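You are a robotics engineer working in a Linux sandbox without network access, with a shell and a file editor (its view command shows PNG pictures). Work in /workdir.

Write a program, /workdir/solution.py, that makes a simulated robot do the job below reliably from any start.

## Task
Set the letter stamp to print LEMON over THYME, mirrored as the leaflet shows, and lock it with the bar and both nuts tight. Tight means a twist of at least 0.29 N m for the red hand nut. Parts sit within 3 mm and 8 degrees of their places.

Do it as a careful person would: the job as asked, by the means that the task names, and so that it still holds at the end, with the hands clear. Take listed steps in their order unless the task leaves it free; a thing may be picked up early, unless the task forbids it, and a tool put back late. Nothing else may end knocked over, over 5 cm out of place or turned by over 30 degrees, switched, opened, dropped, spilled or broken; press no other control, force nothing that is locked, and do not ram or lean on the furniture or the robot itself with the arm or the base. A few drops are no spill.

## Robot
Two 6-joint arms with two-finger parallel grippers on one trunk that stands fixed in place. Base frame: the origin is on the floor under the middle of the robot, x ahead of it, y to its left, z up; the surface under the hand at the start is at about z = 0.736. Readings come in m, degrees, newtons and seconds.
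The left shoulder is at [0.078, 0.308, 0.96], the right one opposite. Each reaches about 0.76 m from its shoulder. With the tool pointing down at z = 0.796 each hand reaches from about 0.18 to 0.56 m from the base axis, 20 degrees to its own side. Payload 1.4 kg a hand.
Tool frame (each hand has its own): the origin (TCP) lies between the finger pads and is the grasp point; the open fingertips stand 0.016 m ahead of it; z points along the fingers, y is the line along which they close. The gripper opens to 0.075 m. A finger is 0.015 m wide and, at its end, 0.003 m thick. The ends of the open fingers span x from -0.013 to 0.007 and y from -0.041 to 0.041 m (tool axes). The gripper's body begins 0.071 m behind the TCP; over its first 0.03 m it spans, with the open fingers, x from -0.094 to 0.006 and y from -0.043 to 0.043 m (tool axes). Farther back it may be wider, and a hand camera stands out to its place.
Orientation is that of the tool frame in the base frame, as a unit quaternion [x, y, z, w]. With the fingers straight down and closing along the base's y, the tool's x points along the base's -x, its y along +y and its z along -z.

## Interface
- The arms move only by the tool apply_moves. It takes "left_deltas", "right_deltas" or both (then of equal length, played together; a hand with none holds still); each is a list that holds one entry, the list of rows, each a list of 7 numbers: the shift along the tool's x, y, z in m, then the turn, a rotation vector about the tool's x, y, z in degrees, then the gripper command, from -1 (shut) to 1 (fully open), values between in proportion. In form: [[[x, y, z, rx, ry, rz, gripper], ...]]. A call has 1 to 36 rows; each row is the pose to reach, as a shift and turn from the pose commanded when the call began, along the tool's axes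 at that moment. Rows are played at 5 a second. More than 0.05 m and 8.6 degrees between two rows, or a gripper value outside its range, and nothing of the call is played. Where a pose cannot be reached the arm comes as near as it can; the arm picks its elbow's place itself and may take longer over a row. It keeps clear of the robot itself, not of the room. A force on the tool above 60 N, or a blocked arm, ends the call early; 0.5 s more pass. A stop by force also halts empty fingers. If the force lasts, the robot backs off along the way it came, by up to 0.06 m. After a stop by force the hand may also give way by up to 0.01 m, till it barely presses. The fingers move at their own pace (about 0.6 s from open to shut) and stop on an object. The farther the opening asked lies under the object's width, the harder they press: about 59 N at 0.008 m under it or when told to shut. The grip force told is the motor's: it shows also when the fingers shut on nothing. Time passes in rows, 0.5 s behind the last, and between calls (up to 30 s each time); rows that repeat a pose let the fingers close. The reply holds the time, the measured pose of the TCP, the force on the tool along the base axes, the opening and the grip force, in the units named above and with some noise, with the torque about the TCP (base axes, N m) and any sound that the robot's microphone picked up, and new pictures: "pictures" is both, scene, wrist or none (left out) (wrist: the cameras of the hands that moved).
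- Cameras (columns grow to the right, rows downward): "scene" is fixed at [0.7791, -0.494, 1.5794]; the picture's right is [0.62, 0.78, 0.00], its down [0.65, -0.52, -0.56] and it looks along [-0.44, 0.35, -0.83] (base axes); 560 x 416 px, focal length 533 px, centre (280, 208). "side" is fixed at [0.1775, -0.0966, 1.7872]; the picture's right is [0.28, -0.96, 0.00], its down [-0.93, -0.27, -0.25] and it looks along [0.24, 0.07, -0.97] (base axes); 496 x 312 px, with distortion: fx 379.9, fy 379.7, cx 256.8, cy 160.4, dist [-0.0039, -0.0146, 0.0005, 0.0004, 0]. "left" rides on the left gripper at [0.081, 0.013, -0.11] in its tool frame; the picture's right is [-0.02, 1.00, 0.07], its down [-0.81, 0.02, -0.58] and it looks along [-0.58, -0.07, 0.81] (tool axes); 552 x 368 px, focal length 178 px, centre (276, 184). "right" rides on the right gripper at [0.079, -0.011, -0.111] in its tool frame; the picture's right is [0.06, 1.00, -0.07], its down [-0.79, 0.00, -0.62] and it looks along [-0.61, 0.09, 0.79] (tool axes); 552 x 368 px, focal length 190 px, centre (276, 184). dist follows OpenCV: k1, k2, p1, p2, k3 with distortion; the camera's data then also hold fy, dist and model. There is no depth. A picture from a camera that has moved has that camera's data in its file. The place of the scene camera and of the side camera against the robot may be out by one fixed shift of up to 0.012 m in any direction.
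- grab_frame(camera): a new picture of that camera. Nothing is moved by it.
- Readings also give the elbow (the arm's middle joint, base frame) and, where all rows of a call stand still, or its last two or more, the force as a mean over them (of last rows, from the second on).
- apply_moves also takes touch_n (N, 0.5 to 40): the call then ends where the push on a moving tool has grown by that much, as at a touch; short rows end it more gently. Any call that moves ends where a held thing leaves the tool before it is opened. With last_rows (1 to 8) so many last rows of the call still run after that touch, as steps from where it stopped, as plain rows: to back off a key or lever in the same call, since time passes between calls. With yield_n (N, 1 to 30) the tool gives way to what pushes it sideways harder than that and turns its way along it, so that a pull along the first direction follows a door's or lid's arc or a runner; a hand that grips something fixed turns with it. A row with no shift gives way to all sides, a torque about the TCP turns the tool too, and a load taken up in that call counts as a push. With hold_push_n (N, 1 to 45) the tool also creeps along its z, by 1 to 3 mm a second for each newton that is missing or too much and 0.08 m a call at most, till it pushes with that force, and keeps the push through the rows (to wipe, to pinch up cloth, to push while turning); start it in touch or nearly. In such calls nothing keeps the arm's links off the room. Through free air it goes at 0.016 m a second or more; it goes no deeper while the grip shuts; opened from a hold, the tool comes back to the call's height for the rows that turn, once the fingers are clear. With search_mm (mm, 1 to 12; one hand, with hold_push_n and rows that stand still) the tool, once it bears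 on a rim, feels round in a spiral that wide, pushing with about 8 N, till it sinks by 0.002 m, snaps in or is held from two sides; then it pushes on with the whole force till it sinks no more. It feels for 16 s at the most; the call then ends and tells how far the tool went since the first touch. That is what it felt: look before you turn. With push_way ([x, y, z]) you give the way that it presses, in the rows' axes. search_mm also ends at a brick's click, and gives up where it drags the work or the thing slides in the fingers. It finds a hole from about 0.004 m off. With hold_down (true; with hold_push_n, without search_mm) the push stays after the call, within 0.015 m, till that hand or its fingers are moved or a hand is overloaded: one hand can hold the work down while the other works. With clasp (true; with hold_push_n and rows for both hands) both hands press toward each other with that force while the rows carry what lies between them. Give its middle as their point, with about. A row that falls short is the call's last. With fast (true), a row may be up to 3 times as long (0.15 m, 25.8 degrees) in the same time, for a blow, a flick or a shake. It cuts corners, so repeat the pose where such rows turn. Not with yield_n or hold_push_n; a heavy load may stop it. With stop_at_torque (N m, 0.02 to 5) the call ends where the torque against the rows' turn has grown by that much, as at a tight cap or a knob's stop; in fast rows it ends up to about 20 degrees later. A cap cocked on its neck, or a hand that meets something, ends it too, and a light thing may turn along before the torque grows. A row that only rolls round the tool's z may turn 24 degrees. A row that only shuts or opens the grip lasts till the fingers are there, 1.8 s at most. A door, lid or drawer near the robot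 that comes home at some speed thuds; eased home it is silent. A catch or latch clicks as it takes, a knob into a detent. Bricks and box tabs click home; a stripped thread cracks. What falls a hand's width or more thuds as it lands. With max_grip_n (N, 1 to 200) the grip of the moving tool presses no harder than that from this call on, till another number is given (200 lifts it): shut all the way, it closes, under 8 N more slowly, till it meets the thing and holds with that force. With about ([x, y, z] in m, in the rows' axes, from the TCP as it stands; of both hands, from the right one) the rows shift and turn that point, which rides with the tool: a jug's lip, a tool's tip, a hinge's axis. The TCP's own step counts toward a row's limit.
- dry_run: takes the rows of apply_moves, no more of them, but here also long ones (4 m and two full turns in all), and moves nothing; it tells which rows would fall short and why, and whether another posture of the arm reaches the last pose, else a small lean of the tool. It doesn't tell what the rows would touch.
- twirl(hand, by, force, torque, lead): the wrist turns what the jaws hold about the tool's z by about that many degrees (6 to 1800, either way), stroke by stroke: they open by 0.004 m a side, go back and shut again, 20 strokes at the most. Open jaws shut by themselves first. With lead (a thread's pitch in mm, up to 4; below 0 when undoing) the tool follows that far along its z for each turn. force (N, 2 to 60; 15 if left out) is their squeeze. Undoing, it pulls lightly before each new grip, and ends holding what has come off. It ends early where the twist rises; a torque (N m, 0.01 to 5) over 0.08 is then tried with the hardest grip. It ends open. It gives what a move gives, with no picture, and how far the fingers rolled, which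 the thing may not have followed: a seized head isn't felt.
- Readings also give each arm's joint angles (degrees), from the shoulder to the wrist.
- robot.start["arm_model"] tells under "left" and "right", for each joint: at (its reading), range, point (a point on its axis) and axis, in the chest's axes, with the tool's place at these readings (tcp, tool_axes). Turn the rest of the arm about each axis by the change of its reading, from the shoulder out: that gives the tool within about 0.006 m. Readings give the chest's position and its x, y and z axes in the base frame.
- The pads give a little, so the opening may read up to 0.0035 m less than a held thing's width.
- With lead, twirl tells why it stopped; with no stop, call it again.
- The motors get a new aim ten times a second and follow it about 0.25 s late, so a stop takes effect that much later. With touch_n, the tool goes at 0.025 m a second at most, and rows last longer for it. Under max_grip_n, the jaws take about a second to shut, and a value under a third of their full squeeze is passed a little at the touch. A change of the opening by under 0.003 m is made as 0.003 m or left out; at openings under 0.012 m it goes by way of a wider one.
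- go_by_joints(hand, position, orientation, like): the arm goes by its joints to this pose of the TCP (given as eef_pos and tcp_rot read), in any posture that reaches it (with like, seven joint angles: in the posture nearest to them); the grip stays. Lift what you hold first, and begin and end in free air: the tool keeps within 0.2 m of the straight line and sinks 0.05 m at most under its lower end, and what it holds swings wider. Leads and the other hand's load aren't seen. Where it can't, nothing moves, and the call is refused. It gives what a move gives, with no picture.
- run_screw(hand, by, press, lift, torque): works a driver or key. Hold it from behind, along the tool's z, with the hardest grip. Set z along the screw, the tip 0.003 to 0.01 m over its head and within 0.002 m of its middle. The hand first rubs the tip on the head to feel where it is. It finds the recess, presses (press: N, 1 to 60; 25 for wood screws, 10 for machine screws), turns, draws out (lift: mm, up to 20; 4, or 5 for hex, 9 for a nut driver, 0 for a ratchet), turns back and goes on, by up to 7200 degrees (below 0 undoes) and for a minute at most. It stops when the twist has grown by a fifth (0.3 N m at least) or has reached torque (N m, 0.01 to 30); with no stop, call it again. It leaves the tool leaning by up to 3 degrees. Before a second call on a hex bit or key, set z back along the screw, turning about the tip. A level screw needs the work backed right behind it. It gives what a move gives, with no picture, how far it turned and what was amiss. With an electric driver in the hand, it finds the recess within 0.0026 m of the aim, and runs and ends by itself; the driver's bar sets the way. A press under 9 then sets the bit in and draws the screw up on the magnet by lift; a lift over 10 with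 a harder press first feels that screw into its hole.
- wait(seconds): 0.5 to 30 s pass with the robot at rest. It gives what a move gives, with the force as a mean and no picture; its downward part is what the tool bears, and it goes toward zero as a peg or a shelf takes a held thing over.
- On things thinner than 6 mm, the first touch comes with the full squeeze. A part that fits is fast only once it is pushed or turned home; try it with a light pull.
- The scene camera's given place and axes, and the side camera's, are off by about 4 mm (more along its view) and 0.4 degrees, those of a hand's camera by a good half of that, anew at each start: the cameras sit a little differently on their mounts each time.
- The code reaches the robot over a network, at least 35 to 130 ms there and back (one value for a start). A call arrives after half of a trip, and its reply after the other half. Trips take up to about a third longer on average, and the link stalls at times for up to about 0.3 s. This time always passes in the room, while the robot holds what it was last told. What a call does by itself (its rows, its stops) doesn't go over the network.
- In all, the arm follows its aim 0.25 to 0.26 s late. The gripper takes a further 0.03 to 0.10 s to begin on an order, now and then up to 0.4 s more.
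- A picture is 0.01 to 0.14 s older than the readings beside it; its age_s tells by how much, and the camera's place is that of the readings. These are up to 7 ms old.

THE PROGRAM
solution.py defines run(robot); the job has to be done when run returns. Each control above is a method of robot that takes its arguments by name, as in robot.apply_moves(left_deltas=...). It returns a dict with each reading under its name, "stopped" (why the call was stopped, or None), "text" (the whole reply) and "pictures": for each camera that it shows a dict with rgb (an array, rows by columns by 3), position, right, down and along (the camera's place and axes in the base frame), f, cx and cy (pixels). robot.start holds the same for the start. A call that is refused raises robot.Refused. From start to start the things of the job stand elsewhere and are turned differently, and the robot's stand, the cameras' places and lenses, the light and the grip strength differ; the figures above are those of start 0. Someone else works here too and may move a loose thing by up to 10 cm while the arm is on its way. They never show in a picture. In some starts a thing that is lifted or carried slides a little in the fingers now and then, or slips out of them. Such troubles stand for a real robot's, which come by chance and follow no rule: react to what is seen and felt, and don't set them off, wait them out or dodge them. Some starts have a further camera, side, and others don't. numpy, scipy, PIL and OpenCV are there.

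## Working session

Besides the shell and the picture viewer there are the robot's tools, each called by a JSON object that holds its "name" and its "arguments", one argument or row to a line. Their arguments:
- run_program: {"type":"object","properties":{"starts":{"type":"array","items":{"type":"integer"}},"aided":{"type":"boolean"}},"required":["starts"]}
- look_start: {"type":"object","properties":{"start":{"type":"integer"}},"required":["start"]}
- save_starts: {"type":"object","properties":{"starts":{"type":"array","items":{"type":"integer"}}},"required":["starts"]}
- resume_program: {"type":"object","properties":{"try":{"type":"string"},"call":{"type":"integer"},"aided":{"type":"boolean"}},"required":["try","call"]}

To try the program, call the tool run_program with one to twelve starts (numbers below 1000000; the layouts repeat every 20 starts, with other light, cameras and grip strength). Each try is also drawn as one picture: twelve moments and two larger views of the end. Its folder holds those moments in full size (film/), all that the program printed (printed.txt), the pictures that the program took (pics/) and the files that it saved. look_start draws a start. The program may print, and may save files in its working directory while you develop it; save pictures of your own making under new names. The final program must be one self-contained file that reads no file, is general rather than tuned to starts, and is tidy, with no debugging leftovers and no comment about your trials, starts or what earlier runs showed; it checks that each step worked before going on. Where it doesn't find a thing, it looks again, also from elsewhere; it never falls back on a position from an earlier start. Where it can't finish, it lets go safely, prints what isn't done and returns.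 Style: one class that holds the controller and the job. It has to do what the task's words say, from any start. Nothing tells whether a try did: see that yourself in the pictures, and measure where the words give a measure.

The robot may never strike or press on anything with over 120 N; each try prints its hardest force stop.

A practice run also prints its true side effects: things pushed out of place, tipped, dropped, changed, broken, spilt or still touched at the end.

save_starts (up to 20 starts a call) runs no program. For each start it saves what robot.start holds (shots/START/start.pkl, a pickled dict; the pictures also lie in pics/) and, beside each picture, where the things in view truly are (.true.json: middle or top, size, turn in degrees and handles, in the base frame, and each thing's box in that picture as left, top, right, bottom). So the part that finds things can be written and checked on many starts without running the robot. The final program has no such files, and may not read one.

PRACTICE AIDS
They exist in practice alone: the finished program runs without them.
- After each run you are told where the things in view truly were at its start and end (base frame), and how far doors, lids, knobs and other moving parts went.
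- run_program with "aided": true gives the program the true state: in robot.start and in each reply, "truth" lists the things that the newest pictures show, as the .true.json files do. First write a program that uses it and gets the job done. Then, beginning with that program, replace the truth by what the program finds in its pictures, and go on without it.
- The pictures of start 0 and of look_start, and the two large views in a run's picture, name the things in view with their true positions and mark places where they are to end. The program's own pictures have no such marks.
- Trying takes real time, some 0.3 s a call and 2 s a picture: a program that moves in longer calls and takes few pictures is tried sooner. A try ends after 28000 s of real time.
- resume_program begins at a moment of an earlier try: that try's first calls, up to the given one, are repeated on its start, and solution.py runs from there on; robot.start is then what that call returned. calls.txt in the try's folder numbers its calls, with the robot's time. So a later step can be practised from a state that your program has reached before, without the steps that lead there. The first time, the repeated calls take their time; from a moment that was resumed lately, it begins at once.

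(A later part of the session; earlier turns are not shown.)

```bash
cd /workdir && cat src/p5_job.py src/p6_look.py
```

```text
# ---------------------------------------------------------------- the controller and the job

OPEN, SHUT = 0.075, 0.0
FINGER_ROOM = 0.016
ROUGH_TABLE_HEIGHT = 0.736
TRAVEL_HEIGHT = 0.072
TRUNK_FRONT = 0.15
GROUND_CELL = 0.004
RELAY_COST = 4.0
NUT_GRIP = grips_of("nut", 1.0).fitting.argmin()
PARK = {hand: shift(0.28, ARM_BASE[hand][1], 0.94) @ DOWN for hand in HANDS}


class StampSetter:
    """A step that meets a setback raises InterruptedError and is begun again; RuntimeError gives the job up."""

    def __init__(self, robot):
        self.robot, self.reply = robot, robot.start
        self.table, self.scale = ROUGH_TABLE_HEIGHT, 1.0
        self.things, self.fitted, self.arms = [], (), {}
        self.stamp = self.berth = self.ground = self.middle = self.limits = None
        for hand in HANDS:
            mount = inv(self.read_pose(hand)) @ camera_pose(robot.grab_frame(camera=hand)["pictures"][hand])
            self.arms[hand] = SimpleNamespace(aim=self.read_pose(hand), opening=OPEN, given_mount=mount, parked=False,
                                              errors=np.zeros(len(ERROR_SPREAD)), load=None)

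    # ------------------------------------------------------------ readings

    def read_pose(self, hand):
        pose = shift(*self.reply[hand + "_eef_pos"])
        pose[:3, :3] = Rotation.from_quat(self.reply[hand + "_tcp_rot"]).as_matrix()
        return pose

    def true_pose(self, hand, joints):
        return forward(hand, joints + joint_error(self.arms[hand].errors, joints))

    def tool(self, hand):
        return self.true_pose(hand, inverse(hand, self.read_pose(hand)))

    def joints_for(self, hand, poses):
        joints, errors = inverse(hand, poses), self.arms[hand].errors
        return joints - joint_error(errors, joints - joint_error(errors, joints))

    def mount(self, hand):
        arm = self.arms[hand]
        return arm.given_mount @ from_vector(arm.errors[10:] * VECTOR_UNIT)

    def size_of(self, name):
        return np.multiply(SIZE[kind_of(name)], self.scale * MM)

    def corners_of(self, name, margin=0.0):
        length, width, height = self.size_of(name)
        return np.array([(*p, z) for p in rectangle(length + 2 * margin, width + 2 * margin) for z in (-margin, height + margin)])

    def seat_pose(self, seat, stamp=None):
        return (self.stamp.pose if stamp is None else stamp) @ shift(*np.multiply(seat[1:], self.scale * MM))

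    def look(self, hand):
        """A picture from a hand's camera, without the fingers and the gripper's body."""
        tool, opening = self.tool(hand), self.reply[hand + "_opening"]
        view = make_view(self.robot.grab_frame(camera=hand)["pictures"][hand], tool @ self.mount(hand))
        body = list(product((-0.09, 0.014), (-0.048, 0.048), (-0.066, -0.16)))
        for corners in (finger_corners(-1, opening), finger_corners(1, opening), body):
            hide(view, apply(tool, corners))
        view.hand, view.joints = hand, inverse(hand, self.read_pose(hand))
        return view

    # ------------------------------------------------------------ moving

    def play(self, hand, joints, **options):
        """Runs through rows of joint angles; False if one of the stops in `options` ended them early."""
        arm = self.arms[hand]
        poses = forward(hand, np.clip(joints, JOINT_LOW - 4, JOINT_HIGH + 4))
        for first in range(0, len(poses), 36):
            part = poses[first:first + 36]
            rows = [[*row, 2 * arm.opening / OPEN - 1] for row in to_vector(inv(arm.aim) @ part).tolist()]
            self.reply = self.robot.apply_moves(**{hand + "_deltas": [rows]}, fast=not options, **options)
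            ended = self.reply["stopped"] or "out of reach" in self.reply["text"]
            arm.aim, arm.parked = self.read_pose(hand) if ended else part[-1], False
            if arm.load and self.reply[hand + "_opening"] < 0.4 * arm.load.width:
                raise InterruptedError("the load slipped out")
            if ended and not options:
                raise InterruptedError(self.reply["stopped"] or "out of reach")
            if ended:
                return False
        return True

    def set_fingers(self, hand, opening):
        """Opens or shuts the fingers, with the arm's aim eased to where the arm is."""
        arm, joints = self.arms[hand], inverse(hand, self.read_pose(hand))
        if norm((arm.aim - self.read_pose(hand))[:3, 3]) > 0.002 and opening > arm.opening:
            self.play(hand, [joints])
        arm.opening = opening
        self.play(hand, [joints, joints])

    def follow(self, hand, poses, **options):
        """Moves the tool through poses; each joint's aim leads by as much as its friction holds it back."""
        joints = self.joints_for(hand, np.concatenate([[self.tool(hand)], poses]))
        return self.play(hand, joints[1:] + JOINT_FRICTION * np.clip(np.diff(joints, axis=0) / 0.002, -1, 1), **options)

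    def glide(self, hand, *goals, speed=0.06):
        """Moves the tool along straight lines."""
        lines = []
        for begin, end in zip((self.tool(hand), *goals), goals):
            way = norm(to_vector(inv(begin) @ end) * [1, 1, 1, MM, MM, MM])
            lines.append(between(begin, end, ease(round(2.5 + 5 * way / speed))[1:]))
        self.follow(hand, np.concatenate(lines))

    def settle(self, hand, goal, tolerance=0.001):
        """Brings the tool to a pose in free air as closely as the joints allow."""
        for _ in range(3):
            q0 = inverse(hand, self.read_pose(hand))  #dev
            self.glide(hand, goal)
            note("  settle", (goal - self.tool(hand))[:3, 3] * 1000, "dq", self.joints_for(hand, goal) - q0, "res", self.joints_for(hand, goal) - inverse(hand, self.read_pose(hand)))
            if norm((goal - self.tool(hand))[:3, 3]) < tolerance:
                break

    def riding_points(self, hand):
        """Outermost points of a hand and of its load, in the tool's frame."""
        arm = self.arms[hand]
        parts = [HAND_OUTLINE, finger_corners(-1, arm.opening), finger_corners(1, arm.opening)]
        if arm.load:
            parts.append(apply(arm.load.held, self.corners_of(arm.load.name)))
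        return np.concatenate(parts)

    def raised(self, hand, pose):
        """The pose above this one from which a hand may travel; where reach is short, it lies nearer to the shoulder."""
        rise = max(0.0, self.table + TRAVEL_HEIGHT - lowest(pose, self.riding_points(hand)))
        inward = (ARM_BASE[hand] - pose[:3, 3])[:2]
        poses = shift(*np.outer(inward / norm(inward), np.arange(0, 0.1, 0.004)), rise) @ pose
        return poses[within_limits(self.joints_for(hand, poses)).argmax()]

    def rise(self, hand):
        tool = self.tool(hand)
        above = self.raised(hand, tool)
        if norm((above - tool)[:2, 3]) > 0.005 and above[2, 3] - tool[2, 3] > 0.03:
            self.glide(hand, shift(z=0.03) @ tool, above, speed=0.1)
        elif above[2, 3] - tool[2, 3] > 0.005:
            self.glide(hand, above, speed=0.1)

    def travel(self, hand, goal):
        """Goes by the joints to a pose in free air, sinking no lower than the straight line would."""
        if goal is not PARK[hand]:
            self.park(HANDS[hand == "left"])
        self.rise(hand)
        begin, end = inverse(hand, self.arms[hand].aim), self.joints_for(hand, goal)
        for count in range(2, 80):
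            share = ease(count)
            poses = self.true_pose(hand, begin + share[:, None] * (end - begin))
            low = lowest(poses, self.riding_points(hand))
            poses[:, 2, 3] += np.maximum(low[0] + share * (low[-1] - low[0]) - low, 0)
            steps = to_vector(inv(poses[:-1]) @ poses[1:])
            if max(norm(steps[:, :3], axis=1).max() / 0.05, norm(steps[:, 3:], axis=1).max() / 21) < min(count / 7, 1)**2:
                break
        self.play(hand, self.joints_for(hand, np.concatenate([poses[1:], poses[-1:]])))

    def move_over(self, hand, pose):
        self.travel(hand, self.raised(hand, pose))

    def park(self, hand):
        if not self.arms[hand].parked:
            self.travel(hand, PARK[hand])
            self.arms[hand].parked = True

    def in_bounds(self, hand, poses):
        """Whether the hand keeps off the trunk, the other hand, the table and whatever stands round the things."""
        x, y, z = np.moveaxis(carry_points(poses, HAND_OUTLINE), -1, 0)
        far, right, left = self.limits
        return ((x > TRUNK_FRONT) & (x < far + 0.3 * (z - self.table)) & (y > right) & (y < left)
                & (y * np.sign(ARM_BASE[hand][1]) > -0.22) & (z > self.table)).all(-1)

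    def view_from_above(self, hands, spot, distance, floor, roll=None):
        """A picture of a spot by the hand that is best placed, with no part of it under `floor`; None if out of reach."""
        tilts, rolls, ahead, aside = grid(range(-20, 61, 10), range(-100, 101, 20), (5, 15, 25), range(-45, 46, 15))
        choices = []
        for hand in hands:
            poses = turn(2, heading(spot - ARM_BASE[hand])) @ turn(1, -tilts) @ turn(2, rolls) @ DOWN
            rays = (poses @ turn(1, -ahead) @ turn(0, aside))[:, :3, 2]
            poses[:, :3, 3] = spot - poses[:, :3, :3] @ self.mount(hand)[:3, 3]
            away = (self.table + floor - lowest(poses, self.riding_points(hand))) / np.maximum(-rays[:, 2], 1e-3)
            away = np.maximum(away, distance)
            poses[:, :3, 3] -= rays * away[:, None]
            change = rolls - (-inverse(hand, self.arms[hand].aim)[5] if roll is None else roll)
            cost = (5 * away + 5 * (1 + rays[:, 2]) + abs(change) / 120 + (aside / 60)**2 + ((ahead - 15) / 25)**2
                    + 0.2 * strain(self.joints_for(hand, poses)) + np.where(self.in_bounds(hand, poses), 0, np.inf))
            choices.append((cost.min(), hand, poses[cost.argmin()]))
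        cost, hand, pose = min(choices)
        if np.isinf(cost):
            return None
        self.rise(hand)
        self.arms[hand].opening = SHUT if self.arms[hand].load else OPEN
        self.travel(hand, pose)
        return self.look(hand)

    # ------------------------------------------------------------ the look round

    def spot_stamp(self):
        """Rough pose of the stamp: the one on which the cameras agree best."""
        shape, found = shape_of("stamp", self.scale, self.fitted), []
        for camera in self.robot.start["pictures"]:
            if camera in HANDS:
                view = self.look(camera)
            else:
                picture = self.robot.grab_frame(camera=camera)["pictures"][camera]
                view = make_view(picture, camera_pose(picture))
            poses = shift(0.5, 0, self.table) @ turn(2, np.arange(-180, 0, 10))
            for likeness, guess in seek(view, shape, poses, self.table + PLATE * MM, 0.36, 0.003, 3):
                match = fit(view, shape, guess, [15, 15, 15, 3, 3, 10])
                found.append((likeness * (0.3 + match.score) * match.seen, guess))
        support = [sum(score for score, other in found if norm(other[:3, 3] - pose[:3, 3]) < 0.04) + own for own, pose in found]
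        note("spot", max(support, default=0))
        return found[np.argmax(support)][1] if max(support, default=0) > 0.7 else None

    def survey(self, x, y):
        """Pictures of the table round a point, from many postures of both arms."""
        views = []
        for hand in HANDS:
            side = np.sign(ARM_BASE[hand][1])
            across = np.linspace(np.clip(y + side * 0.36, -0.48, 0.48), y / 2 + side * 0.04, 4)
            spots = ([(x - 0.14, y, 0) for y in across] + [(x, y, side * roll) for roll in (-80, 0, 80)]
                     + [(x + 0.1, y, side * 70) for y in across[::-1]] + [(x - 0.02, y, side * -60) for y in across[:3]])
            views += [self.view_from_above([hand], np.array([*spot, self.table + PLATE * MM]), 0.19, 0.11, roll)
                      for *spot, roll in spots]
        return [view for view in views if view]

    def place_of(self, sighting):
        """Pose of what a picture showed, by the present knowledge of the arm's errors and the parts' scale."""
        local = sighting.local.copy()
        local[:3, 3] *= self.scale / sighting.scale
        return sighting.view.pose @ local

    def calibrate(self, views, groups):
        """Finds the arms' errors, the table's height and the parts' scale with which the sightings of each thing agree."""
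        sightings = [sighting for group in groups for sighting in group]
        owner = np.repeat(np.arange(len(groups)), [len(group) for group in groups])
        local = np.array([sighting.local for sighting in sightings])
        joints = np.array([sighting.view.joints for sighting in sightings])
        hands = np.array([sighting.view.hand for sighting in sightings])
        scales = np.array([sighting.scale for sighting in sightings])
        noise = np.diag(np.square([0.8, 0.8, 0.8, 0.25, 0.25, 0.25]))
        weights = np.array([inv(np.linalg.cholesky(inv(sighting.firmness + 1e-4 * np.eye(6)) + noise)) for sighting in sightings])
        yaws = np.array([heading(self.place_of(sighting)[:, 0]) for sighting in sightings])
        periods = np.array([SYMMETRY.get(sighting.name, 180) for sighting in sightings])
        places = np.array([[*self.place_of(group[0])[:2, 3] / MM, 0, heading(self.place_of(group[0])[:, 0])] for group in groups])
        flips = np.round((yaws - places[owner, 3]) / periods) * periods
        lifts = np.array([0.3 if group[0].name == "stamp" else 2.0 for group in groups])

        def adopt(values):
            for hand, errors in zip(HANDS, values[2:34].reshape(2, -1)):
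                self.arms[hand].errors = errors * ERROR_SPREAD
            self.table, self.scale = ROUGH_TABLE_HEIGHT + 0.007 * values[0], 1 + 0.05 * values[1]
            return values[34:].reshape(-1, 4)

        def residuals(values, tolerance):
            x, y, lift, yaw = adopt(values)[owner].T
            seen = local.copy()
            seen[:, :3, 3] *= (self.scale / scales)[:, None]
            for hand in HANDS:
                seen[hands == hand] = self.true_pose(hand, joints[hands == hand]) @ self.mount(hand) @ seen[hands == hand]
            error = to_vector(shift(-x * MM, -y * MM, -self.table - lift * MM) @ seen @ turn(2, -yaw - flips)) / VECTOR_UNIT
            error = np.einsum("nij,nj->ni", weights, error)
            error /= (1 + (error**2).sum(1, keepdims=True) / tolerance**2)**0.42
            return np.concatenate([error.ravel(), values[:34], values[36::4] / lifts])

        values = np.concatenate([[(self.table - ROUGH_TABLE_HEIGHT) / 0.007, (self.scale - 1) / 0.05],
                                 *(self.arms[hand].errors / ERROR_SPREAD for hand in HANDS), places.ravel()])
        for tolerance in (10, 3):
            values = least_squares(residuals, values, args=(tolerance,), max_nfev=20, ftol=1e-4).x
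        adopt(values)
        note("calib", len(sightings), self.table * 1000, self.scale * 100)
        for view in views:
            view.pose = self.true_pose(view.hand, view.joints) @ self.mount(view.hand)

    def sight_stamp(self, view, poses, rises, reach):
        """The stamp in a picture, sought round the given poses and at several heights."""
        shape = shape_of("stamp", self.scale, self.fitted)
        found = [item for rise in rises
                 for item in seek(view, shape, shift(z=rise) @ poses, poses[0, 2, 3] + rise + PLATE * MM, reach, 0.003)]
        likeness, guess = max(found, key=lambda item: item[0], default=(0, None))
        if likeness < 0.45:
            return []
        sighting = match_part(view, "stamp", self.scale, guess, [15, 15, 15, 4, 4, 10], (2, 1), self.fitted)
        return [sighting] if sighting.quality > 0.6 else []

    def group(self, sightings, tolerance, label=str):
        """Sightings that show one and the same thing, the clearest first."""
        groups = []
        for sighting in sorted(sightings, key=lambda sighting: -sighting.quality):
            gaps = [norm((self.place_of(sighting) - self.place_of(group[0]))[:2, 3])
                    if label(group[0].name) == label(sighting.name) else np.inf for group in groups]
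            if min(gaps, default=np.inf) < tolerance:
                groups[np.argmin(gaps)].append(sighting)
            else:
                groups.append([sighting])
        return groups

    def sight_all(self, views, kinds):
        return [sighting for view, kind in product(views, kinds)
                for sighting in sight(view, kind, np.array([*view.pose[:2, 3], self.table]), 0.24, self.scale)]

    def middle_of(self, thing):
        return apply(thing.pose, [0, 0, self.size_of(thing.name)[2] / 2])

    def enlist(self, views, sightings):
        """Adds the things that the sightings show, and as unread blocks of no trust whatever else stands out."""
        clutter, places = mosaic(views, np.array([*self.middle, self.table + 0.008]), GROUND_CELL, standing_out)
        clutter, found = blur(clutter, 1.5), []
        for group in self.group(sightings, 0.008, kind_of):
            weights = np.array([(item.quality - 0.5) * (0.25 / norm(item.local[:3, 3]))**4 for item in group])
            votes = [weights[[other.name == item.name for other in group]].sum() for item in group]
            best = group[np.argmax(votes + 0.01 * weights)]
            if max(votes) > 0.6 or self.ground_at(clutter, self.place_of(best)[:3, 3]) > 0.2:
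                found.append(SimpleNamespace(name=best.name, pose=self.place_of(best), trust=max(votes), checked=False))
        found.sort(key=lambda thing: (thing.name != "stamp", -thing.trust))
        found += [SimpleNamespace(name="?", pose=shift(*places[at][:2], self.table), trust=0.0, checked=False)
                  for at in peaks(clutter, 0.25, 3, 80)]
        for thing in found:
            x, y = thing.pose[:2, 3] - self.middle
            room = self.room_at(thing.pose[:3, 3], trust=-1)
            if room > 0.004 if thing.trust > 0.3 else room > 0.011 and -0.25 < x < 0.18 and abs(y) < 0.45:
                self.things.append(thing)

    def map_ground(self, views):
        """Maps the mats and how far each point of the table lies from an edge of a mat or of the known table."""
        plan, places = mosaic(views, np.array([*self.middle, self.table]), GROUND_CELL,
                              lambda tone: np.dstack([tone[..., 1] - tone[..., 0], np.gradient(tone, axis=1)]))
        x, y = places[..., 0], places[..., 1]
        sure = np.array([self.middle_of(thing) for thing in self.things if thing.trust > 0.3])
        low, high = sure.min(0), np.maximum(sure.max(0), self.middle_of(self.stamp) + 0.09)
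        self.limits[0] = high[0] + 0.025
        mats = np.zeros(x.shape, np.uint8)
        green = (plan[..., 0] > 0.4) & (x > low[0]) & (x < self.limits[0])
        for outline in cv2.findContours(green.astype(np.uint8), cv2.RETR_EXTERNAL, cv2.CHAIN_APPROX_SIMPLE)[0]:
            if cv2.contourArea(outline) * GROUND_CELL**2 > 0.003:
                cv2.fillConvexPoly(mats, np.round(cv2.boxPoints(cv2.minAreaRect(outline))).astype(np.int32), 1)
        edges = []
        for slope in np.arange(-0.2, 0.2, 0.01):
            nearest = (sure[:, 0] - slope * sure[:, 1]).min()
            line = np.round((nearest - x + slope * y) / GROUND_CELL)
            edges += [(norm(plan[line == k, 1:].clip(-0.1, 0.1).sum(0)), slope, nearest - k * GROUND_CELL) for k in range(4, 36)]
        _, slope, front = max(edges)
        note("front edge", slope, front, max(edges)[0], np.median([e[0] for e in edges]))
        known = (x - slope * y > front + 0.008) & (x < high[0]) & (y > low[1] - 0.1) & (y < high[1] + 0.1)
        footing = sum(ndimage.distance_transform_edt(known & (mats == on), GROUND_CELL) for on in (0, 1))
        self.ground = SimpleNamespace(places=places, mats=mats, footing=footing)

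    def ground_at(self, layer, points):
        """Values of a map of the table at the given points."""
        cells = np.round((points[..., :2] - self.middle) / GROUND_CELL * [1, -1]).astype(int) + len(layer) // 2
        return layer[cells[..., 1].clip(0, len(layer) - 1), cells[..., 0].clip(0, len(layer) - 1)]

    def look_round(self):
        """Finds the stamp, then the arms' errors, the loose parts and the free table."""
        for hand in HANDS:
            self.park(hand)
        rough = self.spot_stamp()
        if rough is None:
            raise RuntimeError("the stamp is not in view")
        self.middle = rough[:2, 3]
        self.limits = rough[[0, 1, 1], 3] + [0.11, -0.48, 0.48]
        views = self.survey(*self.middle)
        self.views = views  #dev
        stamps = [sighting for view in views
                  for sighting in self.sight_stamp(view, rough @ turn(2, [-7, 0, 7]), np.arange(-0.03, 0.04, 0.012), 0.09)]
        self.calibrate(views, [max(self.group(stamps, 0.06), key=len)])
        parts = self.sight_all(views, ("block", "nut", "bar"))
        for tolerance in (0.02, 0.01):
            self.calibrate(views, [group for group in self.group(stamps + parts, tolerance) if len(group) > 2])
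        self.enlist(views, max(self.group(stamps, 0.008), key=len) + parts)
        self.stamp = self.things[0]
        self.map_ground(views)
        note("things", *[f"{t.name}:{t.trust:.2f}{versus(self, t)}" for t in self.things if t.trust or "FALSE" not in versus(self, t)], len(self.things))
        note("errors", *[self.arms[h].errors for h in HANDS])
        return True

    # ------------------------------------------------------------ keeping track of things

    def locate_stamp(self, view):
        """Renews the stamp's pose from a picture; False if the picture doesn't show it."""
        load = self.arms[view.hand].load
        if load and load is not self.stamp:
            for corners in (apply(load.held, self.corners_of(load.name, 0.002)), [*finger_corners(-1, load.width), *finger_corners(1, load.width)]):
                hide(view, apply(self.tool(view.hand), corners))
        found = [match_part(view, "stamp", self.scale, self.stamp.pose, [8, 8, 6, 1.5, 1.5, 4], (2, 1), self.fitted)]
        found += self.sight_stamp(view, self.stamp.pose @ turn(2, [-5, 0, 5]), [0], 0.03)
        if max(sighting.quality for sighting in found) < 0.6:
            found += self.sight_stamp(view, self.stamp.pose @ turn(2, np.arange(0, 360, 8)), [0], 0.14)
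        best = max(found, key=lambda sighting: sighting.quality)
        note("  stamp", [f.quality for f in found], best.seen, to_vector(inv(self.stamp.pose) @ best.pose) / VECTOR_UNIT)
        if best.quality > 0.45:
            self.stamp.pose = best.pose if self.fitted else nearest_turn("stamp", best.pose, self.stamp.pose)
        return best.quality > 0.45

    def confirm(self, view, thing):
        """Refines a loose thing's place from a close picture; False if the picture doesn't show it there, turned that way."""
        top, coarse = thing.pose[2, 3] + self.size_of(thing.name)[2] * thing.pose[2, 2], thing.name == "bar"
        found = seek(view, shape_of(thing.name, self.scale), thing.pose[None], top, 0.012, 0.002 if coarse else 0.001)
        matches = [match_part(view, thing.name, self.scale, guess, (4, 4, 1.5, 0.5, 0.5, 1.5), (2, 1) if coarse else (1,))
                   for guess in [thing.pose] + [guess for _, guess in found]]
        best = max(matches, key=lambda match: match.quality)
        note("  confirm", thing.name, [m.quality for m in matches], best.score, best.detail, best.seen, to_vector(inv(thing.pose) @ best.pose) / VECTOR_UNIT)
        snap(best, "confirm")  #dev
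        if best.quality > 0.45:
            thing.pose = best.pose
        return best.quality > 0.45

    def sight_near(self, view, thing):
        """The best sighting at a thing's place, or else one nearby that no other thing accounts for."""
        centre, kind = self.middle_of(thing), kind_of(thing.name)
        centre[2] = self.table + self.ground_at(self.ground.mats, centre) * MAT * MM
        for reach, least in ((0.02, 0.5), (0.14, 0.6))[:1 + (thing.trust > 0.3)]:
            found = [sighting for kind in ((kind, "?") if kind == "block" else (kind,))
                     for sighting in sight(view, kind, centre, reach, self.scale)
                     if sighting.quality > least and self.room_at(self.middle_of(sighting), thing, 0.3) > 0.004]
            note("  near", thing.name, reach, [(f.name, f.quality) for f in found])
            if found:
                return max(found, key=lambda sighting: sighting.quality - 0.1 * (sighting.name == "?"))
        return None

    def examine(self, thing):
        """Looks at a thing from several sides until two readings agree; strikes it off the list if it isn't there."""
        readings, seen = [SimpleNamespace(**vars(thing))], False
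        for roll in (None, -60, 60, 0):
            view = self.view_from_above(HANDS, self.middle_of(thing), 0.15, TRAVEL_HEIGHT, roll)
            best = view and self.sight_near(view, thing)
            if best:
                thing.name, thing.pose, thing.checked, seen = best.name, best.pose, True, True
                note("  at", versus(self, thing))
                if any(alike(best, reading, 0.008) for reading in readings):
                    thing.trust = 1.0
                    return
                readings.append(best)
            elif not seen and (thing.trust <= 0.3 or roll is not None):
                break
        thing.trust = 0.1
        if not seen:
            self.forget(thing)

    def forget(self, thing):
        self.things = [other for other in self.things if other is not thing]

    def find(self, name):
        """The loose part of that name, or else a block that has yet to be stood up and read."""
        wanted = [seat[0] for seat in SEATS[len(self.fitted):]]
        for searches in range(3):
            if searches:
                views = self.survey(*self.middle)
                self.enlist(views, self.sight_all(views, [kind_of(name)]))
            while True:
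                known = [thing for thing in self.things if thing.trust > 0.3]
                names = [thing.name for thing in known]
                for thing in known:
                    if thing.name == name and thing.checked:
                        return thing
                doubtful = [thing for thing in self.things if kind_of(thing.name) == kind_of(name) and not thing.checked
                            and (thing.name == name or thing.trust < 0.6 or names.count(thing.name) > wanted.count(thing.name))]
                if not doubtful:
                    break
                self.examine(max(doubtful, key=lambda thing: (thing.name == name, thing.name in wanted, thing.trust)))
            if kind_of(name) == "block" and "?" in names:
                return known[names.index("?")]
        raise RuntimeError(f"no {name} was found")
```

```bash
cd /workdir && cat src/p7_plan.py src/p8_do.py
```

```text
    # ------------------------------------------------------------ planning

    def room_at(self, points, without=None, trust=0.0):
        """Distance from points to the nearest thing; the stamp counts as high as its type."""
        room = np.full(points.shape[:-1], 1.0)
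        for thing in self.things:
            if thing is not without and thing.trust > trust:
                size = self.size_of(thing.name) * ([1, 1, 1.8] if thing.name == "stamp" else 1)
                room = np.minimum(room, gap(points, thing.pose, size))
        return room

    def effort(self, hand, poses):
        """Cost of bringing the tool to each pose and of lifting it from there; infinite where it can't be done."""
        cost, steep = np.full(poses.shape[:-2], np.inf), poses[..., 2, 2] < -0.55
        poses = poses[steep]
        cost[steep] = (strain(self.joints_for(hand, poses)) + 0.3 * strain(self.joints_for(hand, shift(z=0.03) @ poses))
                       + 2 * (1 + poses[:, 2, 2]) + np.where(self.in_bounds(hand, poses), 0, np.inf))
        return cost

    def crowding(self, poses, opening, thing):
        """Cost of how near the open hand comes to other things at each pose."""
        room = self.room_at(carry_points(poses, gripper_points(opening)), thing).min(-1)
        return (np.maximum(0.012 - room, 0) / 0.004)**3

    def fitting_effort(self, hand, seat, stamps):
        """Cost of fitting a part with each grip, for each pose of the stamp."""
        grips, place = grips_of(kind_of(seat[0]), self.scale), self.seat_pose(seat, stamps)
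        usable = np.isfinite(grips.fitting)

        def effort(poses):
            return self.effort(hand, poses[:, None] @ grips.poses[usable])

        cost = np.tile(grips.fitting, (len(stamps), 1))
        if seat[0] in STROKES:
            cost[:, usable] += effort(place) + np.minimum(*(effort(place @ dipped(self.scale, side, 0, 0, 0)) for side in (-1, 1)))
        else:
            cost[:, usable] += 2 * effort(upright(hand, place) if seat[0] == "nut" else place)
        return cost

    def stamp_path(self, berth):
        return between(self.stamp.pose, berth, np.linspace(0, 1, 9))

    def room_by_path(self, points, berth):
        return np.min([gap(points, pose, self.size_of("stamp")) for pose in self.stamp_path(berth)], 0)

    def resting_places(self, thing):
        """Poses in which a part could be put down for a while, and their costs."""
        spots = self.ground.places[::5, ::5][self.ground.footing[::5, ::5] > 0.02]
        spots = spots + np.outer(self.ground_at(self.ground.mats, spots), [0, 0, MAT * MM])
        attitudes = turn(2, np.arange(0, 360, 15))
        if thing.pose[2, 2] < 0.7:
            lying = shift(*-self.middle_of(thing)[:2], -lowest(thing.pose, self.corners_of(thing.name))) @ thing.pose
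            attitudes = np.concatenate([attitudes, attitudes @ lying])
        poses = shift(*spots.T)[:, None] @ attitudes
        length = self.size_of(thing.name)[0] / 2 - 0.01
        points = carry_points(poses, np.outer(np.linspace(-length, length, 7) if thing.name == "bar" else [0], [1, 0, 0]))
        room = np.minimum.reduce([self.room_at(points, thing), self.room_by_path(points, self.berth),
                                  self.ground_at(self.ground.footing, points) + 0.012]).min(-1)
        cost = np.where(room > 0.03, (np.maximum(0.055 - room, 0) / 0.02)**2, np.inf)
        tiles = np.round(spots[:, :2] / 0.06) @ [1, 100]
        order = np.argsort(cost.min(1) + 0.1 * spots[:, 0])
        chosen = order[np.unique(tiles[order], return_index=True)[1]]
        usable = np.isfinite(cost[chosen])
        return poses[chosen][usable], cost[chosen][usable]

    def plan(self, thing, seat, direct=True):
        """The best hand and grip for a part, and where to put it down if it can't go to its seat in that grip."""
        grips = grips_of(kind_of(thing.name), self.scale)
        turns = turn(2, np.arange(0, 360, SYMMETRY.get(thing.name, 360)))
        opening = grips.widths.max() + FINGER_ROOM

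        def efforts(poses):
            return np.concatenate([self.effort(hand, poses[..., None, :, :] @ grips.poses) + grips.carrying for hand in HANDS], -1)

        slacks = np.array([0, -10, 10, -20, 20] if thing.name != "bar" and thing.pose[2, 2] > 0.7 else [0])
        starts = (thing.pose @ turns[:, None] @ turn(2, slacks)).reshape(-1, 4, 4)
        takes = efforts(starts) + np.tile(slacks / 7, len(turns))[:, None]**2
        which, ways = np.nonzero(np.isfinite(takes))
        takes[which, ways] += self.crowding(starts[which] @ grips.poses[ways % len(grips.poses)], opening, thing)
        fits = np.concatenate([self.fitting_effort(hand, seat, self.berth[None])[0] for hand in HANDS])
        take = takes.min(0)
        choices = [((take + fits).min() if direct else np.inf, (take + fits).argmin(), None)]
        if choices[0][0] > take.min() + fits.min() + RELAY_COST:
            spots, spot_costs = self.resting_places(thing)
            rests = efforts(spots) + spot_costs[:, None]
            retakes = np.min([rests] + [efforts(spots @ other) + spot_costs[:, None] for other in turns[1:]], 0)
            onward = fits
            for _ in range(3):
                relays = RELAY_COST + rests + np.minimum((retakes + onward).min(1, keepdims=True), 50)
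                onward = np.minimum(fits, relays.min(0, initial=np.inf))
            total = take + relays
            which, ways = np.unravel_index(np.argsort(total, axis=None)[:300], total.shape)
            costs = total[which, ways] + self.crowding(spots[which] @ grips.poses[ways % len(grips.poses)], opening, thing)
            choices += zip(costs, ways, spots[which])
        cost, way, spot = min(choices, key=lambda choice: choice[0])
        if np.isinf(cost):
            raise RuntimeError(f"the {thing.name} is out of reach")
        hand, k = divmod(way, len(grips.poses))
        same, slack = divmod(takes[:, way].argmin(), len(slacks))
        thing.pose = thing.pose @ turns[same]
        note("plan", thing.name, HANDS[hand], "cost", cost, "take", take[way], "grip", k, "slack", slacks[slack], "tilt", np.degrees(np.arccos(-(thing.pose @ grips.poses[k])[2, 2].clip(-1, 1))), "direct" if spot is None else spot[:2, 3])
        return SimpleNamespace(hand=HANDS[hand], grip=grips.poses[k], slack=slacks[slack], width=grips.widths[k], spot=spot)

    def workload(self, stamps):
        """Cost of the rest of the job for each pose of the stamp; a part on the far side has to be handed over."""
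        cost = np.zeros(len(stamps))
        for seat in SEATS[len(self.fitted):]:
            places = [thing.pose[:3, 3] for thing in self.things if thing.name == seat[0]] or [self.stamp.pose[:3, 3]]
            cost += np.min([self.fitting_effort(hand, seat, stamps).min(1)
                            + 0.5 * RELAY_COST * np.mean(norm((places - ARM_BASE[hand])[:, :2], axis=1) > 0.55) for hand in HANDS], 0)
        return cost

    def in_the_way(self, berth):
        return [thing for thing in self.things if thing is not self.stamp and thing.trust and self.room_by_path(
            apply(thing.pose, box_points(*self.corners_of(thing.name)[[4, 1]], 0.03)), berth).min() < 0.012]

    def choose_berth(self):
        """The best place for the stamp, and the hand and grip that carry it there."""
        grips = grips_of("stamp", self.scale)
        length, width, _ = self.size_of("stamp")
        spots = self.ground.places[::4, ::4][(self.ground.footing * (1 - self.ground.mats))[::4, ::4] > width / 2]
        berths = (shift(*spots.T)[:, None] @ turn(2, np.arange(0, 360, 10))).reshape(-1, 4, 4)
        rim = carry_points(berths, box_points((-length / 2, -width / 2, 0), (length / 2, width / 2, 0), 0.02))
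        footing = self.ground_at(self.ground.footing * (1 - self.ground.mats), rim).min(1)
        berths, footing = berths[footing > 0.006], footing[footing > 0.006]
        work = self.workload(berths) + (np.maximum(0.025 - footing, 0) / 0.008)**2
        best = np.argsort(work)[:400]
        best = best[np.isfinite(work[best])]
        choices = []
        for _ in range(1 if self.fitted else 2):
            self.stamp.pose = self.stamp.pose @ turn(2, 0 if self.fitted else 180)
            start = self.stamp.pose
            choices.append((self.workload(start[None])[0] - RELAY_COST, start, start, None, 0))
            clearing = np.array([0.7 * RELAY_COST * len(self.in_the_way(berth)) for berth in berths[best]])
            way = norm(to_vector(inv(start) @ berths[best]) * [8, 8, 8, 0, 0, 0.02], axis=1)
            for hand in HANDS:
                take = (self.effort(hand, start @ grips.poses) + grips.carrying
                        + self.crowding(start @ grips.poses, 0.025, self.stamp))
                cost = (work[best] + clearing + way)[:, None] + take + self.effort(hand, berths[best][:, None] @ grips.poses)
                if cost.size:
                    which, k = np.unravel_index(cost.argmin(), cost.shape)
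                    choices.append((cost.min(), start, berths[best][which], hand, k))
        cost, self.stamp.pose, self.berth, hand, k = min(choices, key=lambda choice: choice[0])
        note("berth", cost, "work", self.workload(self.berth[None]), self.berth[:2, 3], heading(self.berth[:, 0]), "from", self.stamp.pose[:2, 3], heading(self.stamp.pose[:, 0]), hand, k, [t.name for t in self.in_the_way(self.berth)])
        if np.isinf(cost):
            raise RuntimeError("the stamp can't be brought within reach")
        return SimpleNamespace(hand=hand, grip=grips.poses[k], slack=0, width=grips.widths[k], spot=self.berth)

    # ------------------------------------------------------------ picking up and putting down

    def contact_height(self, hand, aimed):
        """How far above the pose aimed at lies what the tool presses on; the readings miss a third of the arm's give."""
        return 1.5 * (self.tool(hand) - aimed)[2, 3]

    def touch_down(self, hand, pose):
        """Lowers the tool past the pose at which it should touch; gives how far above that pose it did."""
        for depth in (0.005, 0.009, 0.013):
            self.glide(hand, shift(z=-depth) @ pose, speed=0.025)
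            pressed = self.contact_height(hand, shift(z=-depth) @ pose)
            note("  touch", (pressed - depth) * 1000, "pressed", pressed * 1000, self.reply[hand + "_ft_force"])
            if pressed > 0.003:
                break
        return pressed - depth

    def check_load(self, view):
        """Finds in a picture how the load sits between the fingers."""
        load = self.arms[view.hand].load
        in_tool = SimpleNamespace(**{**vars(view), "pose": self.mount(view.hand)})
        spread = [4, 2, 1, 0.3, 5, 0.5] if load.name == "bar" else [3, 0.5, 0.3, 0.1, 0.1, 0.1]
        match = match_part(in_tool, load.name, self.scale, load.held, spread, (2, 1))
        note("  load", match.score, to_vector(shift(z=-PAD) @ match.pose @ inv(load.held) @ shift(z=PAD)) / VECTOR_UNIT)
        snap(match, "load")  #dev
        if match.score > 0.3:
            load.held = match.pose

    def pick(self, thing, plan):
        hand, arm, grip = plan.hand, self.arms[plan.hand], turn(2, plan.slack) @ plan.grip
        low = lowest(thing.pose @ grip, finger_corners(1, 0)) - lowest(thing.pose, self.corners_of(thing.name))
        arm.opening = OPEN
        self.move_over(hand, thing.pose @ grip)
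        for height in (0.025, 0.007 - low if low < 0.008 else 0):
            if thing is self.stamp:
                self.require_stamp(hand)
            elif not self.confirm(self.look(hand), thing):
                thing.checked = False
                raise InterruptedError("a part was not in its place")
            arm.opening = plan.width + FINGER_ROOM
            goal = shift(z=height) @ thing.pose @ grip
            self.settle(hand, goal, 0.0015 + height / 5)
        if low < 0.008:
            goal = shift(z=self.touch_down(hand, shift(z=-0.007) @ goal) - 0.007) @ goal
            self.glide(hand, shift(z=max(low, 0.001)) @ goal)
        self.set_fingers(hand, SHUT)
        thing.held, thing.width = inv(self.tool(hand)) @ thing.pose @ turn(2, plan.slack), plan.width
        thing.held[1, 3] = inv(plan.grip)[1, 3]
        if low < 0.008:
            thing.held = inv(plan.grip)
        note("  grip", self.reply[hand + "_opening"] * 1000, plan.width * 1000, self.reply[hand + "_grasp_force"])
        if not -0.004 < self.reply[hand + "_opening"] - plan.width < 0.0025:
            self.set_fingers(hand, plan.width + FINGER_ROOM)
            thing.checked = False
            raise InterruptedError("the grip missed")
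        arm.load = thing
        if thing is not self.stamp:
            self.rise(hand)

    def release(self, hand, room=FINGER_ROOM):
        arm = self.arms[hand]
        load, arm.load = arm.load, None
        load.pose = self.tool(hand) @ load.held
        self.set_fingers(hand, load.width + room)
        self.rise(hand)
        self.set_fingers(hand, OPEN)

    def set_down(self, hand, spot):
        load = self.arms[hand].load
        self.move_over(hand, spot @ inv(load.held))
        self.check_load(self.look(hand))
        self.settle(hand, shift(z=0.007) @ spot @ inv(load.held), 0.003)
        height = self.touch_down(hand, spot @ inv(load.held))
        self.glide(hand, shift(z=height - 0.001) @ spot @ inv(load.held))
        self.release(hand)
        load.pose[2, 3] = spot[2, 3]
        load.checked = self.confirm(self.look(hand), load) and load.name != "?"

    def put_aside(self, hand):
        """Puts the load down in the best free place."""
        load = self.arms[hand].load
        spots, costs = self.resting_places(load)
        costs = costs + self.effort(hand, spots @ inv(load.held))
        best = np.argsort(costs)[:100]
        costs = costs[best] + self.crowding(spots[best] @ inv(load.held), load.width + FINGER_ROOM, load)
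        if not np.isfinite(costs).any():
            raise RuntimeError(f"there is no room to put the {load.name} down")
        self.set_down(hand, spots[best[costs.argmin()]])

    def require_stamp(self, hand):
        """Makes sure that the stamp is still about where it was, and finds how the load sits."""
        before, view = self.stamp.pose, self.look(hand)
        if self.arms[hand].load:
            self.check_load(view)
        if not self.locate_stamp(view):
            view = self.view_from_above([hand], before[:3, 3], 0.28, TRAVEL_HEIGHT)
            if not (view and self.locate_stamp(view)):
                raise RuntimeError("the stamp is not in view")
        elif norm((self.stamp.pose - before)[:3, 3]) < 0.02:
            return
        raise InterruptedError("the stamp was not in its place")

    def arrange_stamp(self):
        """One step toward a stamp within good reach: clears a part away or carries the stamp; True once it is there."""
        plan = self.choose_berth()
        if plan.hand is None:
            return True
        obstacles = self.in_the_way(plan.spot)
        if obstacles and all(thing.checked for thing in obstacles):
            seat = next(seat for seat in SEATS if kind_of(seat[0]) == kind_of(obstacles[0].name))
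            relay = self.plan(obstacles[0], seat, direct=False)
            self.pick(obstacles[0], relay)
            self.set_down(relay.hand, relay.spot)
        for thing in obstacles:
            if not thing.checked:
                self.examine(thing)
        if obstacles:
            return False
        self.pick(self.stamp, plan)
        path = self.stamp_path(plan.spot) @ inv(self.stamp.held)
        self.glide(plan.hand, *shift(z=0.018) @ path[::4], speed=0.05)
        self.touch_down(plan.hand, path[-1])
        self.release(plan.hand)
        self.require_stamp(plan.hand)
        return self.workload(self.stamp.pose[None])[0] < self.workload(plan.spot[None])[0] + 3 * RELAY_COST

    # ------------------------------------------------------------ fitting the parts

    def load_offset(self, hand, seat):
        """Shift and turn of the load from its seat."""
        return to_vector(inv(self.seat_pose(seat)) @ self.tool(hand) @ self.arms[hand].load.held)

    def guide(self, hand, *poses, speed=0.025):
        """Moves the load along straight lines."""
        self.glide(hand, *(pose @ inv(self.arms[hand].load.held) for pose in poses), speed=speed)

    def gauge_load(self, hand, pose):
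        """Rests the load in a pose, to learn what a picture hardly tells: how far it is from the camera."""
        load = self.arms[hand].load
        self.guide(hand, shift(z=0.007) @ pose, speed=0.06)
        height, tool = self.touch_down(hand, pose @ inv(load.held)), self.tool(hand)
        ray = (pose - tool @ self.mount(hand))[:3, 3]
        load.held = inv(tool) @ shift(*ray * -height / ray[2]) @ tool @ load.held

    def insert_block(self, hand, seat, attempt):
        """Dips one corner of the tilted block into the pocket, slides it into the pocket's corner and rights it there."""
        load, pocket = self.arms[hand].load, self.seat_pose(seat)
        liked = np.sign(seat[2]) * (-1)**attempt
        side = min((-1, 1), key=lambda side: (side != liked)
                   + self.effort(hand, (pocket @ dipped(self.scale, side, 0, 0, 0) @ inv(load.held))[None])[0])

        def poses(*steps):
            return [pocket @ dipped(self.scale, side, *step) for step in steps]

        self.gauge_load(hand, *poses((-7, 0, 0, 0)))
        self.guide(hand, *poses((-5, 0, 5, 0), (-2, 6, 5), (9, 8, 3)), speed=0.04)
        path = poses((9, 8, -3.5), (8, -8, -4), (-8, -5, -6), (-6, -5, -9, 0), (-3, -3, -10, 0, 2.5), (4, 4, -10, 0, -2),
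                     (0, 0, -13, 0))
        self.guide(hand, *path)
        height = self.contact_height(hand, path[-1] @ inv(load.held)) + (path[-1] - pocket)[2, 3]
        note("  insert", side, height * 1000, self.load_offset(hand, seat) / VECTOR_UNIT, self.reply[hand + "_ft_force"])
        return height < 0.004

    def wiggle(self, hand, place, radii, press=0.003):
        """Circles the load round a place, once for each radius, while it presses lightly on what is there."""
        angles = np.linspace(0, 2 * np.pi * len(radii), 10 * len(radii) + 1)
        radius = np.interp(angles, np.linspace(0, angles[-1], len(radii) + 2), [0, *radii, 0]) * MM
        poses = place @ shift(radius * np.cos(angles), radius * np.sin(angles), -press) @ inv(self.arms[hand].load.held)
        self.follow(hand, poses)
        return self.contact_height(hand, poses[-1]) - press

    def lay_bar(self, hand, seat, attempt):
        """Works the bar down between the rows of type and then over the studs."""
        load = self.arms[hand].load
        height = (SIZE["block"][2] - POCKET_DEPTH) * self.scale * MM
        self.settle(hand, self.seat_pose(seat) @ shift(z=height + 0.006) @ inv(load.held), 0.002)
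        self.require_stamp(hand)
        place = self.seat_pose(seat)
        self.settle(hand, place @ shift(z=height + 0.003) @ inv(load.held))
        for radius in (1, 2, 2, 3, 3, 4, 4, 5, 6, 7):
            height += self.wiggle(hand, place @ shift(z=height), [radius] * 2, 0.004)
            note("  wiggle", radius, height * 1000, self.load_offset(hand, seat) / VECTOR_UNIT, self.reply[hand + "_ft_force"])
            if height < 0.004:
                return True
        return False

    def stroke(self, hand, place, press, **options):
        """Half a clockwise turn of the nut between the fingers; pressing on it keeps the stamp from turning along."""
        grip = grips_of("nut", self.scale).poses[NUT_GRIP]
        poses = shift(z=-press) @ upright(hand, place, np.linspace(-90, 90, 31)) @ grip
        self.glide(hand, poses[0])
        return self.follow(hand, poses[1:], **options)

    def start_nut(self, hand, seat, attempt):
        """Works the nut onto its stud, gives it half a turn and tries with a light pull whether the thread has taken."""
        load = self.arms[hand].load
        top = (STUD - SIZE["bar"][2]) * self.scale * MM
        self.settle(hand, upright(hand, self.seat_pose(seat) @ shift(z=top + 0.01), -90) @ inv(load.held), 0.003)
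        self.require_stamp(hand)
        place = upright(hand, self.seat_pose(seat) @ shift(z=top), -90)
        self.settle(hand, shift(z=0.004) @ place @ inv(load.held))
        height = self.touch_down(hand, place @ inv(load.held))
        for radii in ([2, 3], [4, 5], [3]):
            height += self.wiggle(hand, shift(z=height) @ place, radii)
            note("  wiggle", radii, height * 1000, self.load_offset(hand, seat) / VECTOR_UNIT, self.reply[hand + "_ft_force"])
        self.stroke(hand, shift(z=height) @ place, 0.008)
        end = upright(hand, shift(z=height) @ place, 90)
        self.guide(hand, shift(z=0.012) @ end)
        self.require_stamp(hand)
        note("  pull", self.load_offset(hand, seat) / VECTOR_UNIT, self.reply[hand + "_ft_force"], seated(self, seat))
        if self.load_offset(hand, seat)[2] > top + 0.003:
            return False
        self.guide(hand, shift(z=-0.002) @ end)
        return True

    def tighten(self, seat):
        """Screws a nut down stroke by stroke; True once it has resisted the full twist."""
        hand = min(HANDS, key=lambda hand: self.fitting_effort(hand, seat, self.stamp.pose[None]).min() + self.arms[hand].parked)
        grip, width = grips_of("nut", self.scale).poses[NUT_GRIP], self.size_of("nut")[0]
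        self.move_over(hand, upright(hand, self.seat_pose(seat), -90) @ grip)
        self.require_stamp(hand)
        place = shift(z=0.002) @ self.seat_pose(seat)
        self.arms[hand].opening = width + FINGER_ROOM
        self.glide(hand, shift(z=0.025) @ upright(hand, place, -90) @ grip)
        self.settle(hand, upright(hand, place, -90) @ grip, 0.0015)
        for _ in range(16):
            self.set_fingers(hand, SHUT)
            if abs(self.reply[hand + "_opening"] - width) > 0.004:
                raise InterruptedError("the grip missed the nut")
            free = self.stroke(hand, place, 0.012, stop_at_torque=0.2)
            note("  stroke", self.reply[hand + "_opening"] * 1000, self.reply[hand + "_torque"], self.reply[hand + "_ft_force"], self.reply[hand + "_joint angles"][6], self.reply["stopped"])
            if not free:
                break
            self.glide(hand, upright(hand, place, 90) @ grip)
            self.set_fingers(hand, width + FINGER_ROOM)
            self.follow(hand, upright(hand, place, 90 - 180 * ease(12)[1:]) @ grip)
        self.set_fingers(hand, width + FINGER_ROOM)
        return True

    def fit_part(self, seat):
        """One step toward a fitted part: brings it nearer or fits it; True once it is in its seat."""
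        self.berth = self.stamp.pose
        thing = self.find(seat[0])
        plan = self.plan(thing, seat, direct=thing.name == seat[0])
        self.pick(thing, plan)
        hand = plan.hand
        if plan.spot is not None:
            self.set_down(hand, plan.spot)
            return False
        way = {"block": self.insert_block, "bar": self.lay_bar, "nut": self.start_nut}[kind_of(seat[0])]
        for attempt in range(4):
            place = upright(hand, self.seat_pose(seat), -90) if seat[0] == "nut" else self.seat_pose(seat)
            self.move_over(hand, place @ inv(thing.held))
            self.require_stamp(hand)
            if way(hand, seat, attempt):
                break
        else:
            raise InterruptedError("a part did not go in")
        self.release(hand, 0.007)
        self.forget(thing)
        self.fitted += (seat,)
        self.locate_stamp(self.look(hand))
        note("FITTED", seat, seated(self, seat))
        return True

    # ------------------------------------------------------------ the job

    def recover(self):
        """Frees and raises both hands."""
        for hand, arm in self.arms.items():
            load, opening = arm.load, self.reply[hand + "_opening"]
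            if load and opening < 0.4 * load.width:
                arm.load, load.checked = None, False
                load.pose = shift(*(self.tool(hand) @ load.held)[:2, 3], self.table) @ turn(2, heading((self.tool(hand) @ load.held)[:, 0]))
                note("DROPPED", load.name)
            elif load and load is self.stamp:
                self.touch_down(hand, shift(z=self.table - (self.tool(hand) @ load.held)[2, 3]) @ self.tool(hand))
                self.release(hand)
            elif load:
                self.put_aside(hand)
            elif arm.opening == SHUT and opening > 0.003:
                self.set_fingers(hand, opening + 0.008)
            self.rise(hand)

    def persist(self, step, *arguments, tries=8):
        for _ in range(tries):
            try:
                self.recover()
                keep(self)  #dev
                if step(*arguments):
                    return
            except InterruptedError as setback:
                note("SETBACK", setback)
        raise RuntimeError("too many setbacks")

    def work(self):
        if not restore(self):  #dev
            self.persist(self.look_round)
        if not self.fitted:  #dev
            self.persist(self.arrange_stamp, tries=16)
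        if self.fitted and self.fitted[-1][0] == "nut":  #dev
            self.persist(self.tighten, self.fitted[-1])  #dev
        for seat in SEATS[len(self.fitted):]:
            self.persist(self.fit_part, seat)
            if seat[0] == "nut":
                self.persist(self.tighten, seat)
        self.recover()
        keep(self)  #dev
        for hand in HANDS:
            self.park(hand)


def run(robot):
    StampSetter(robot).work()
```

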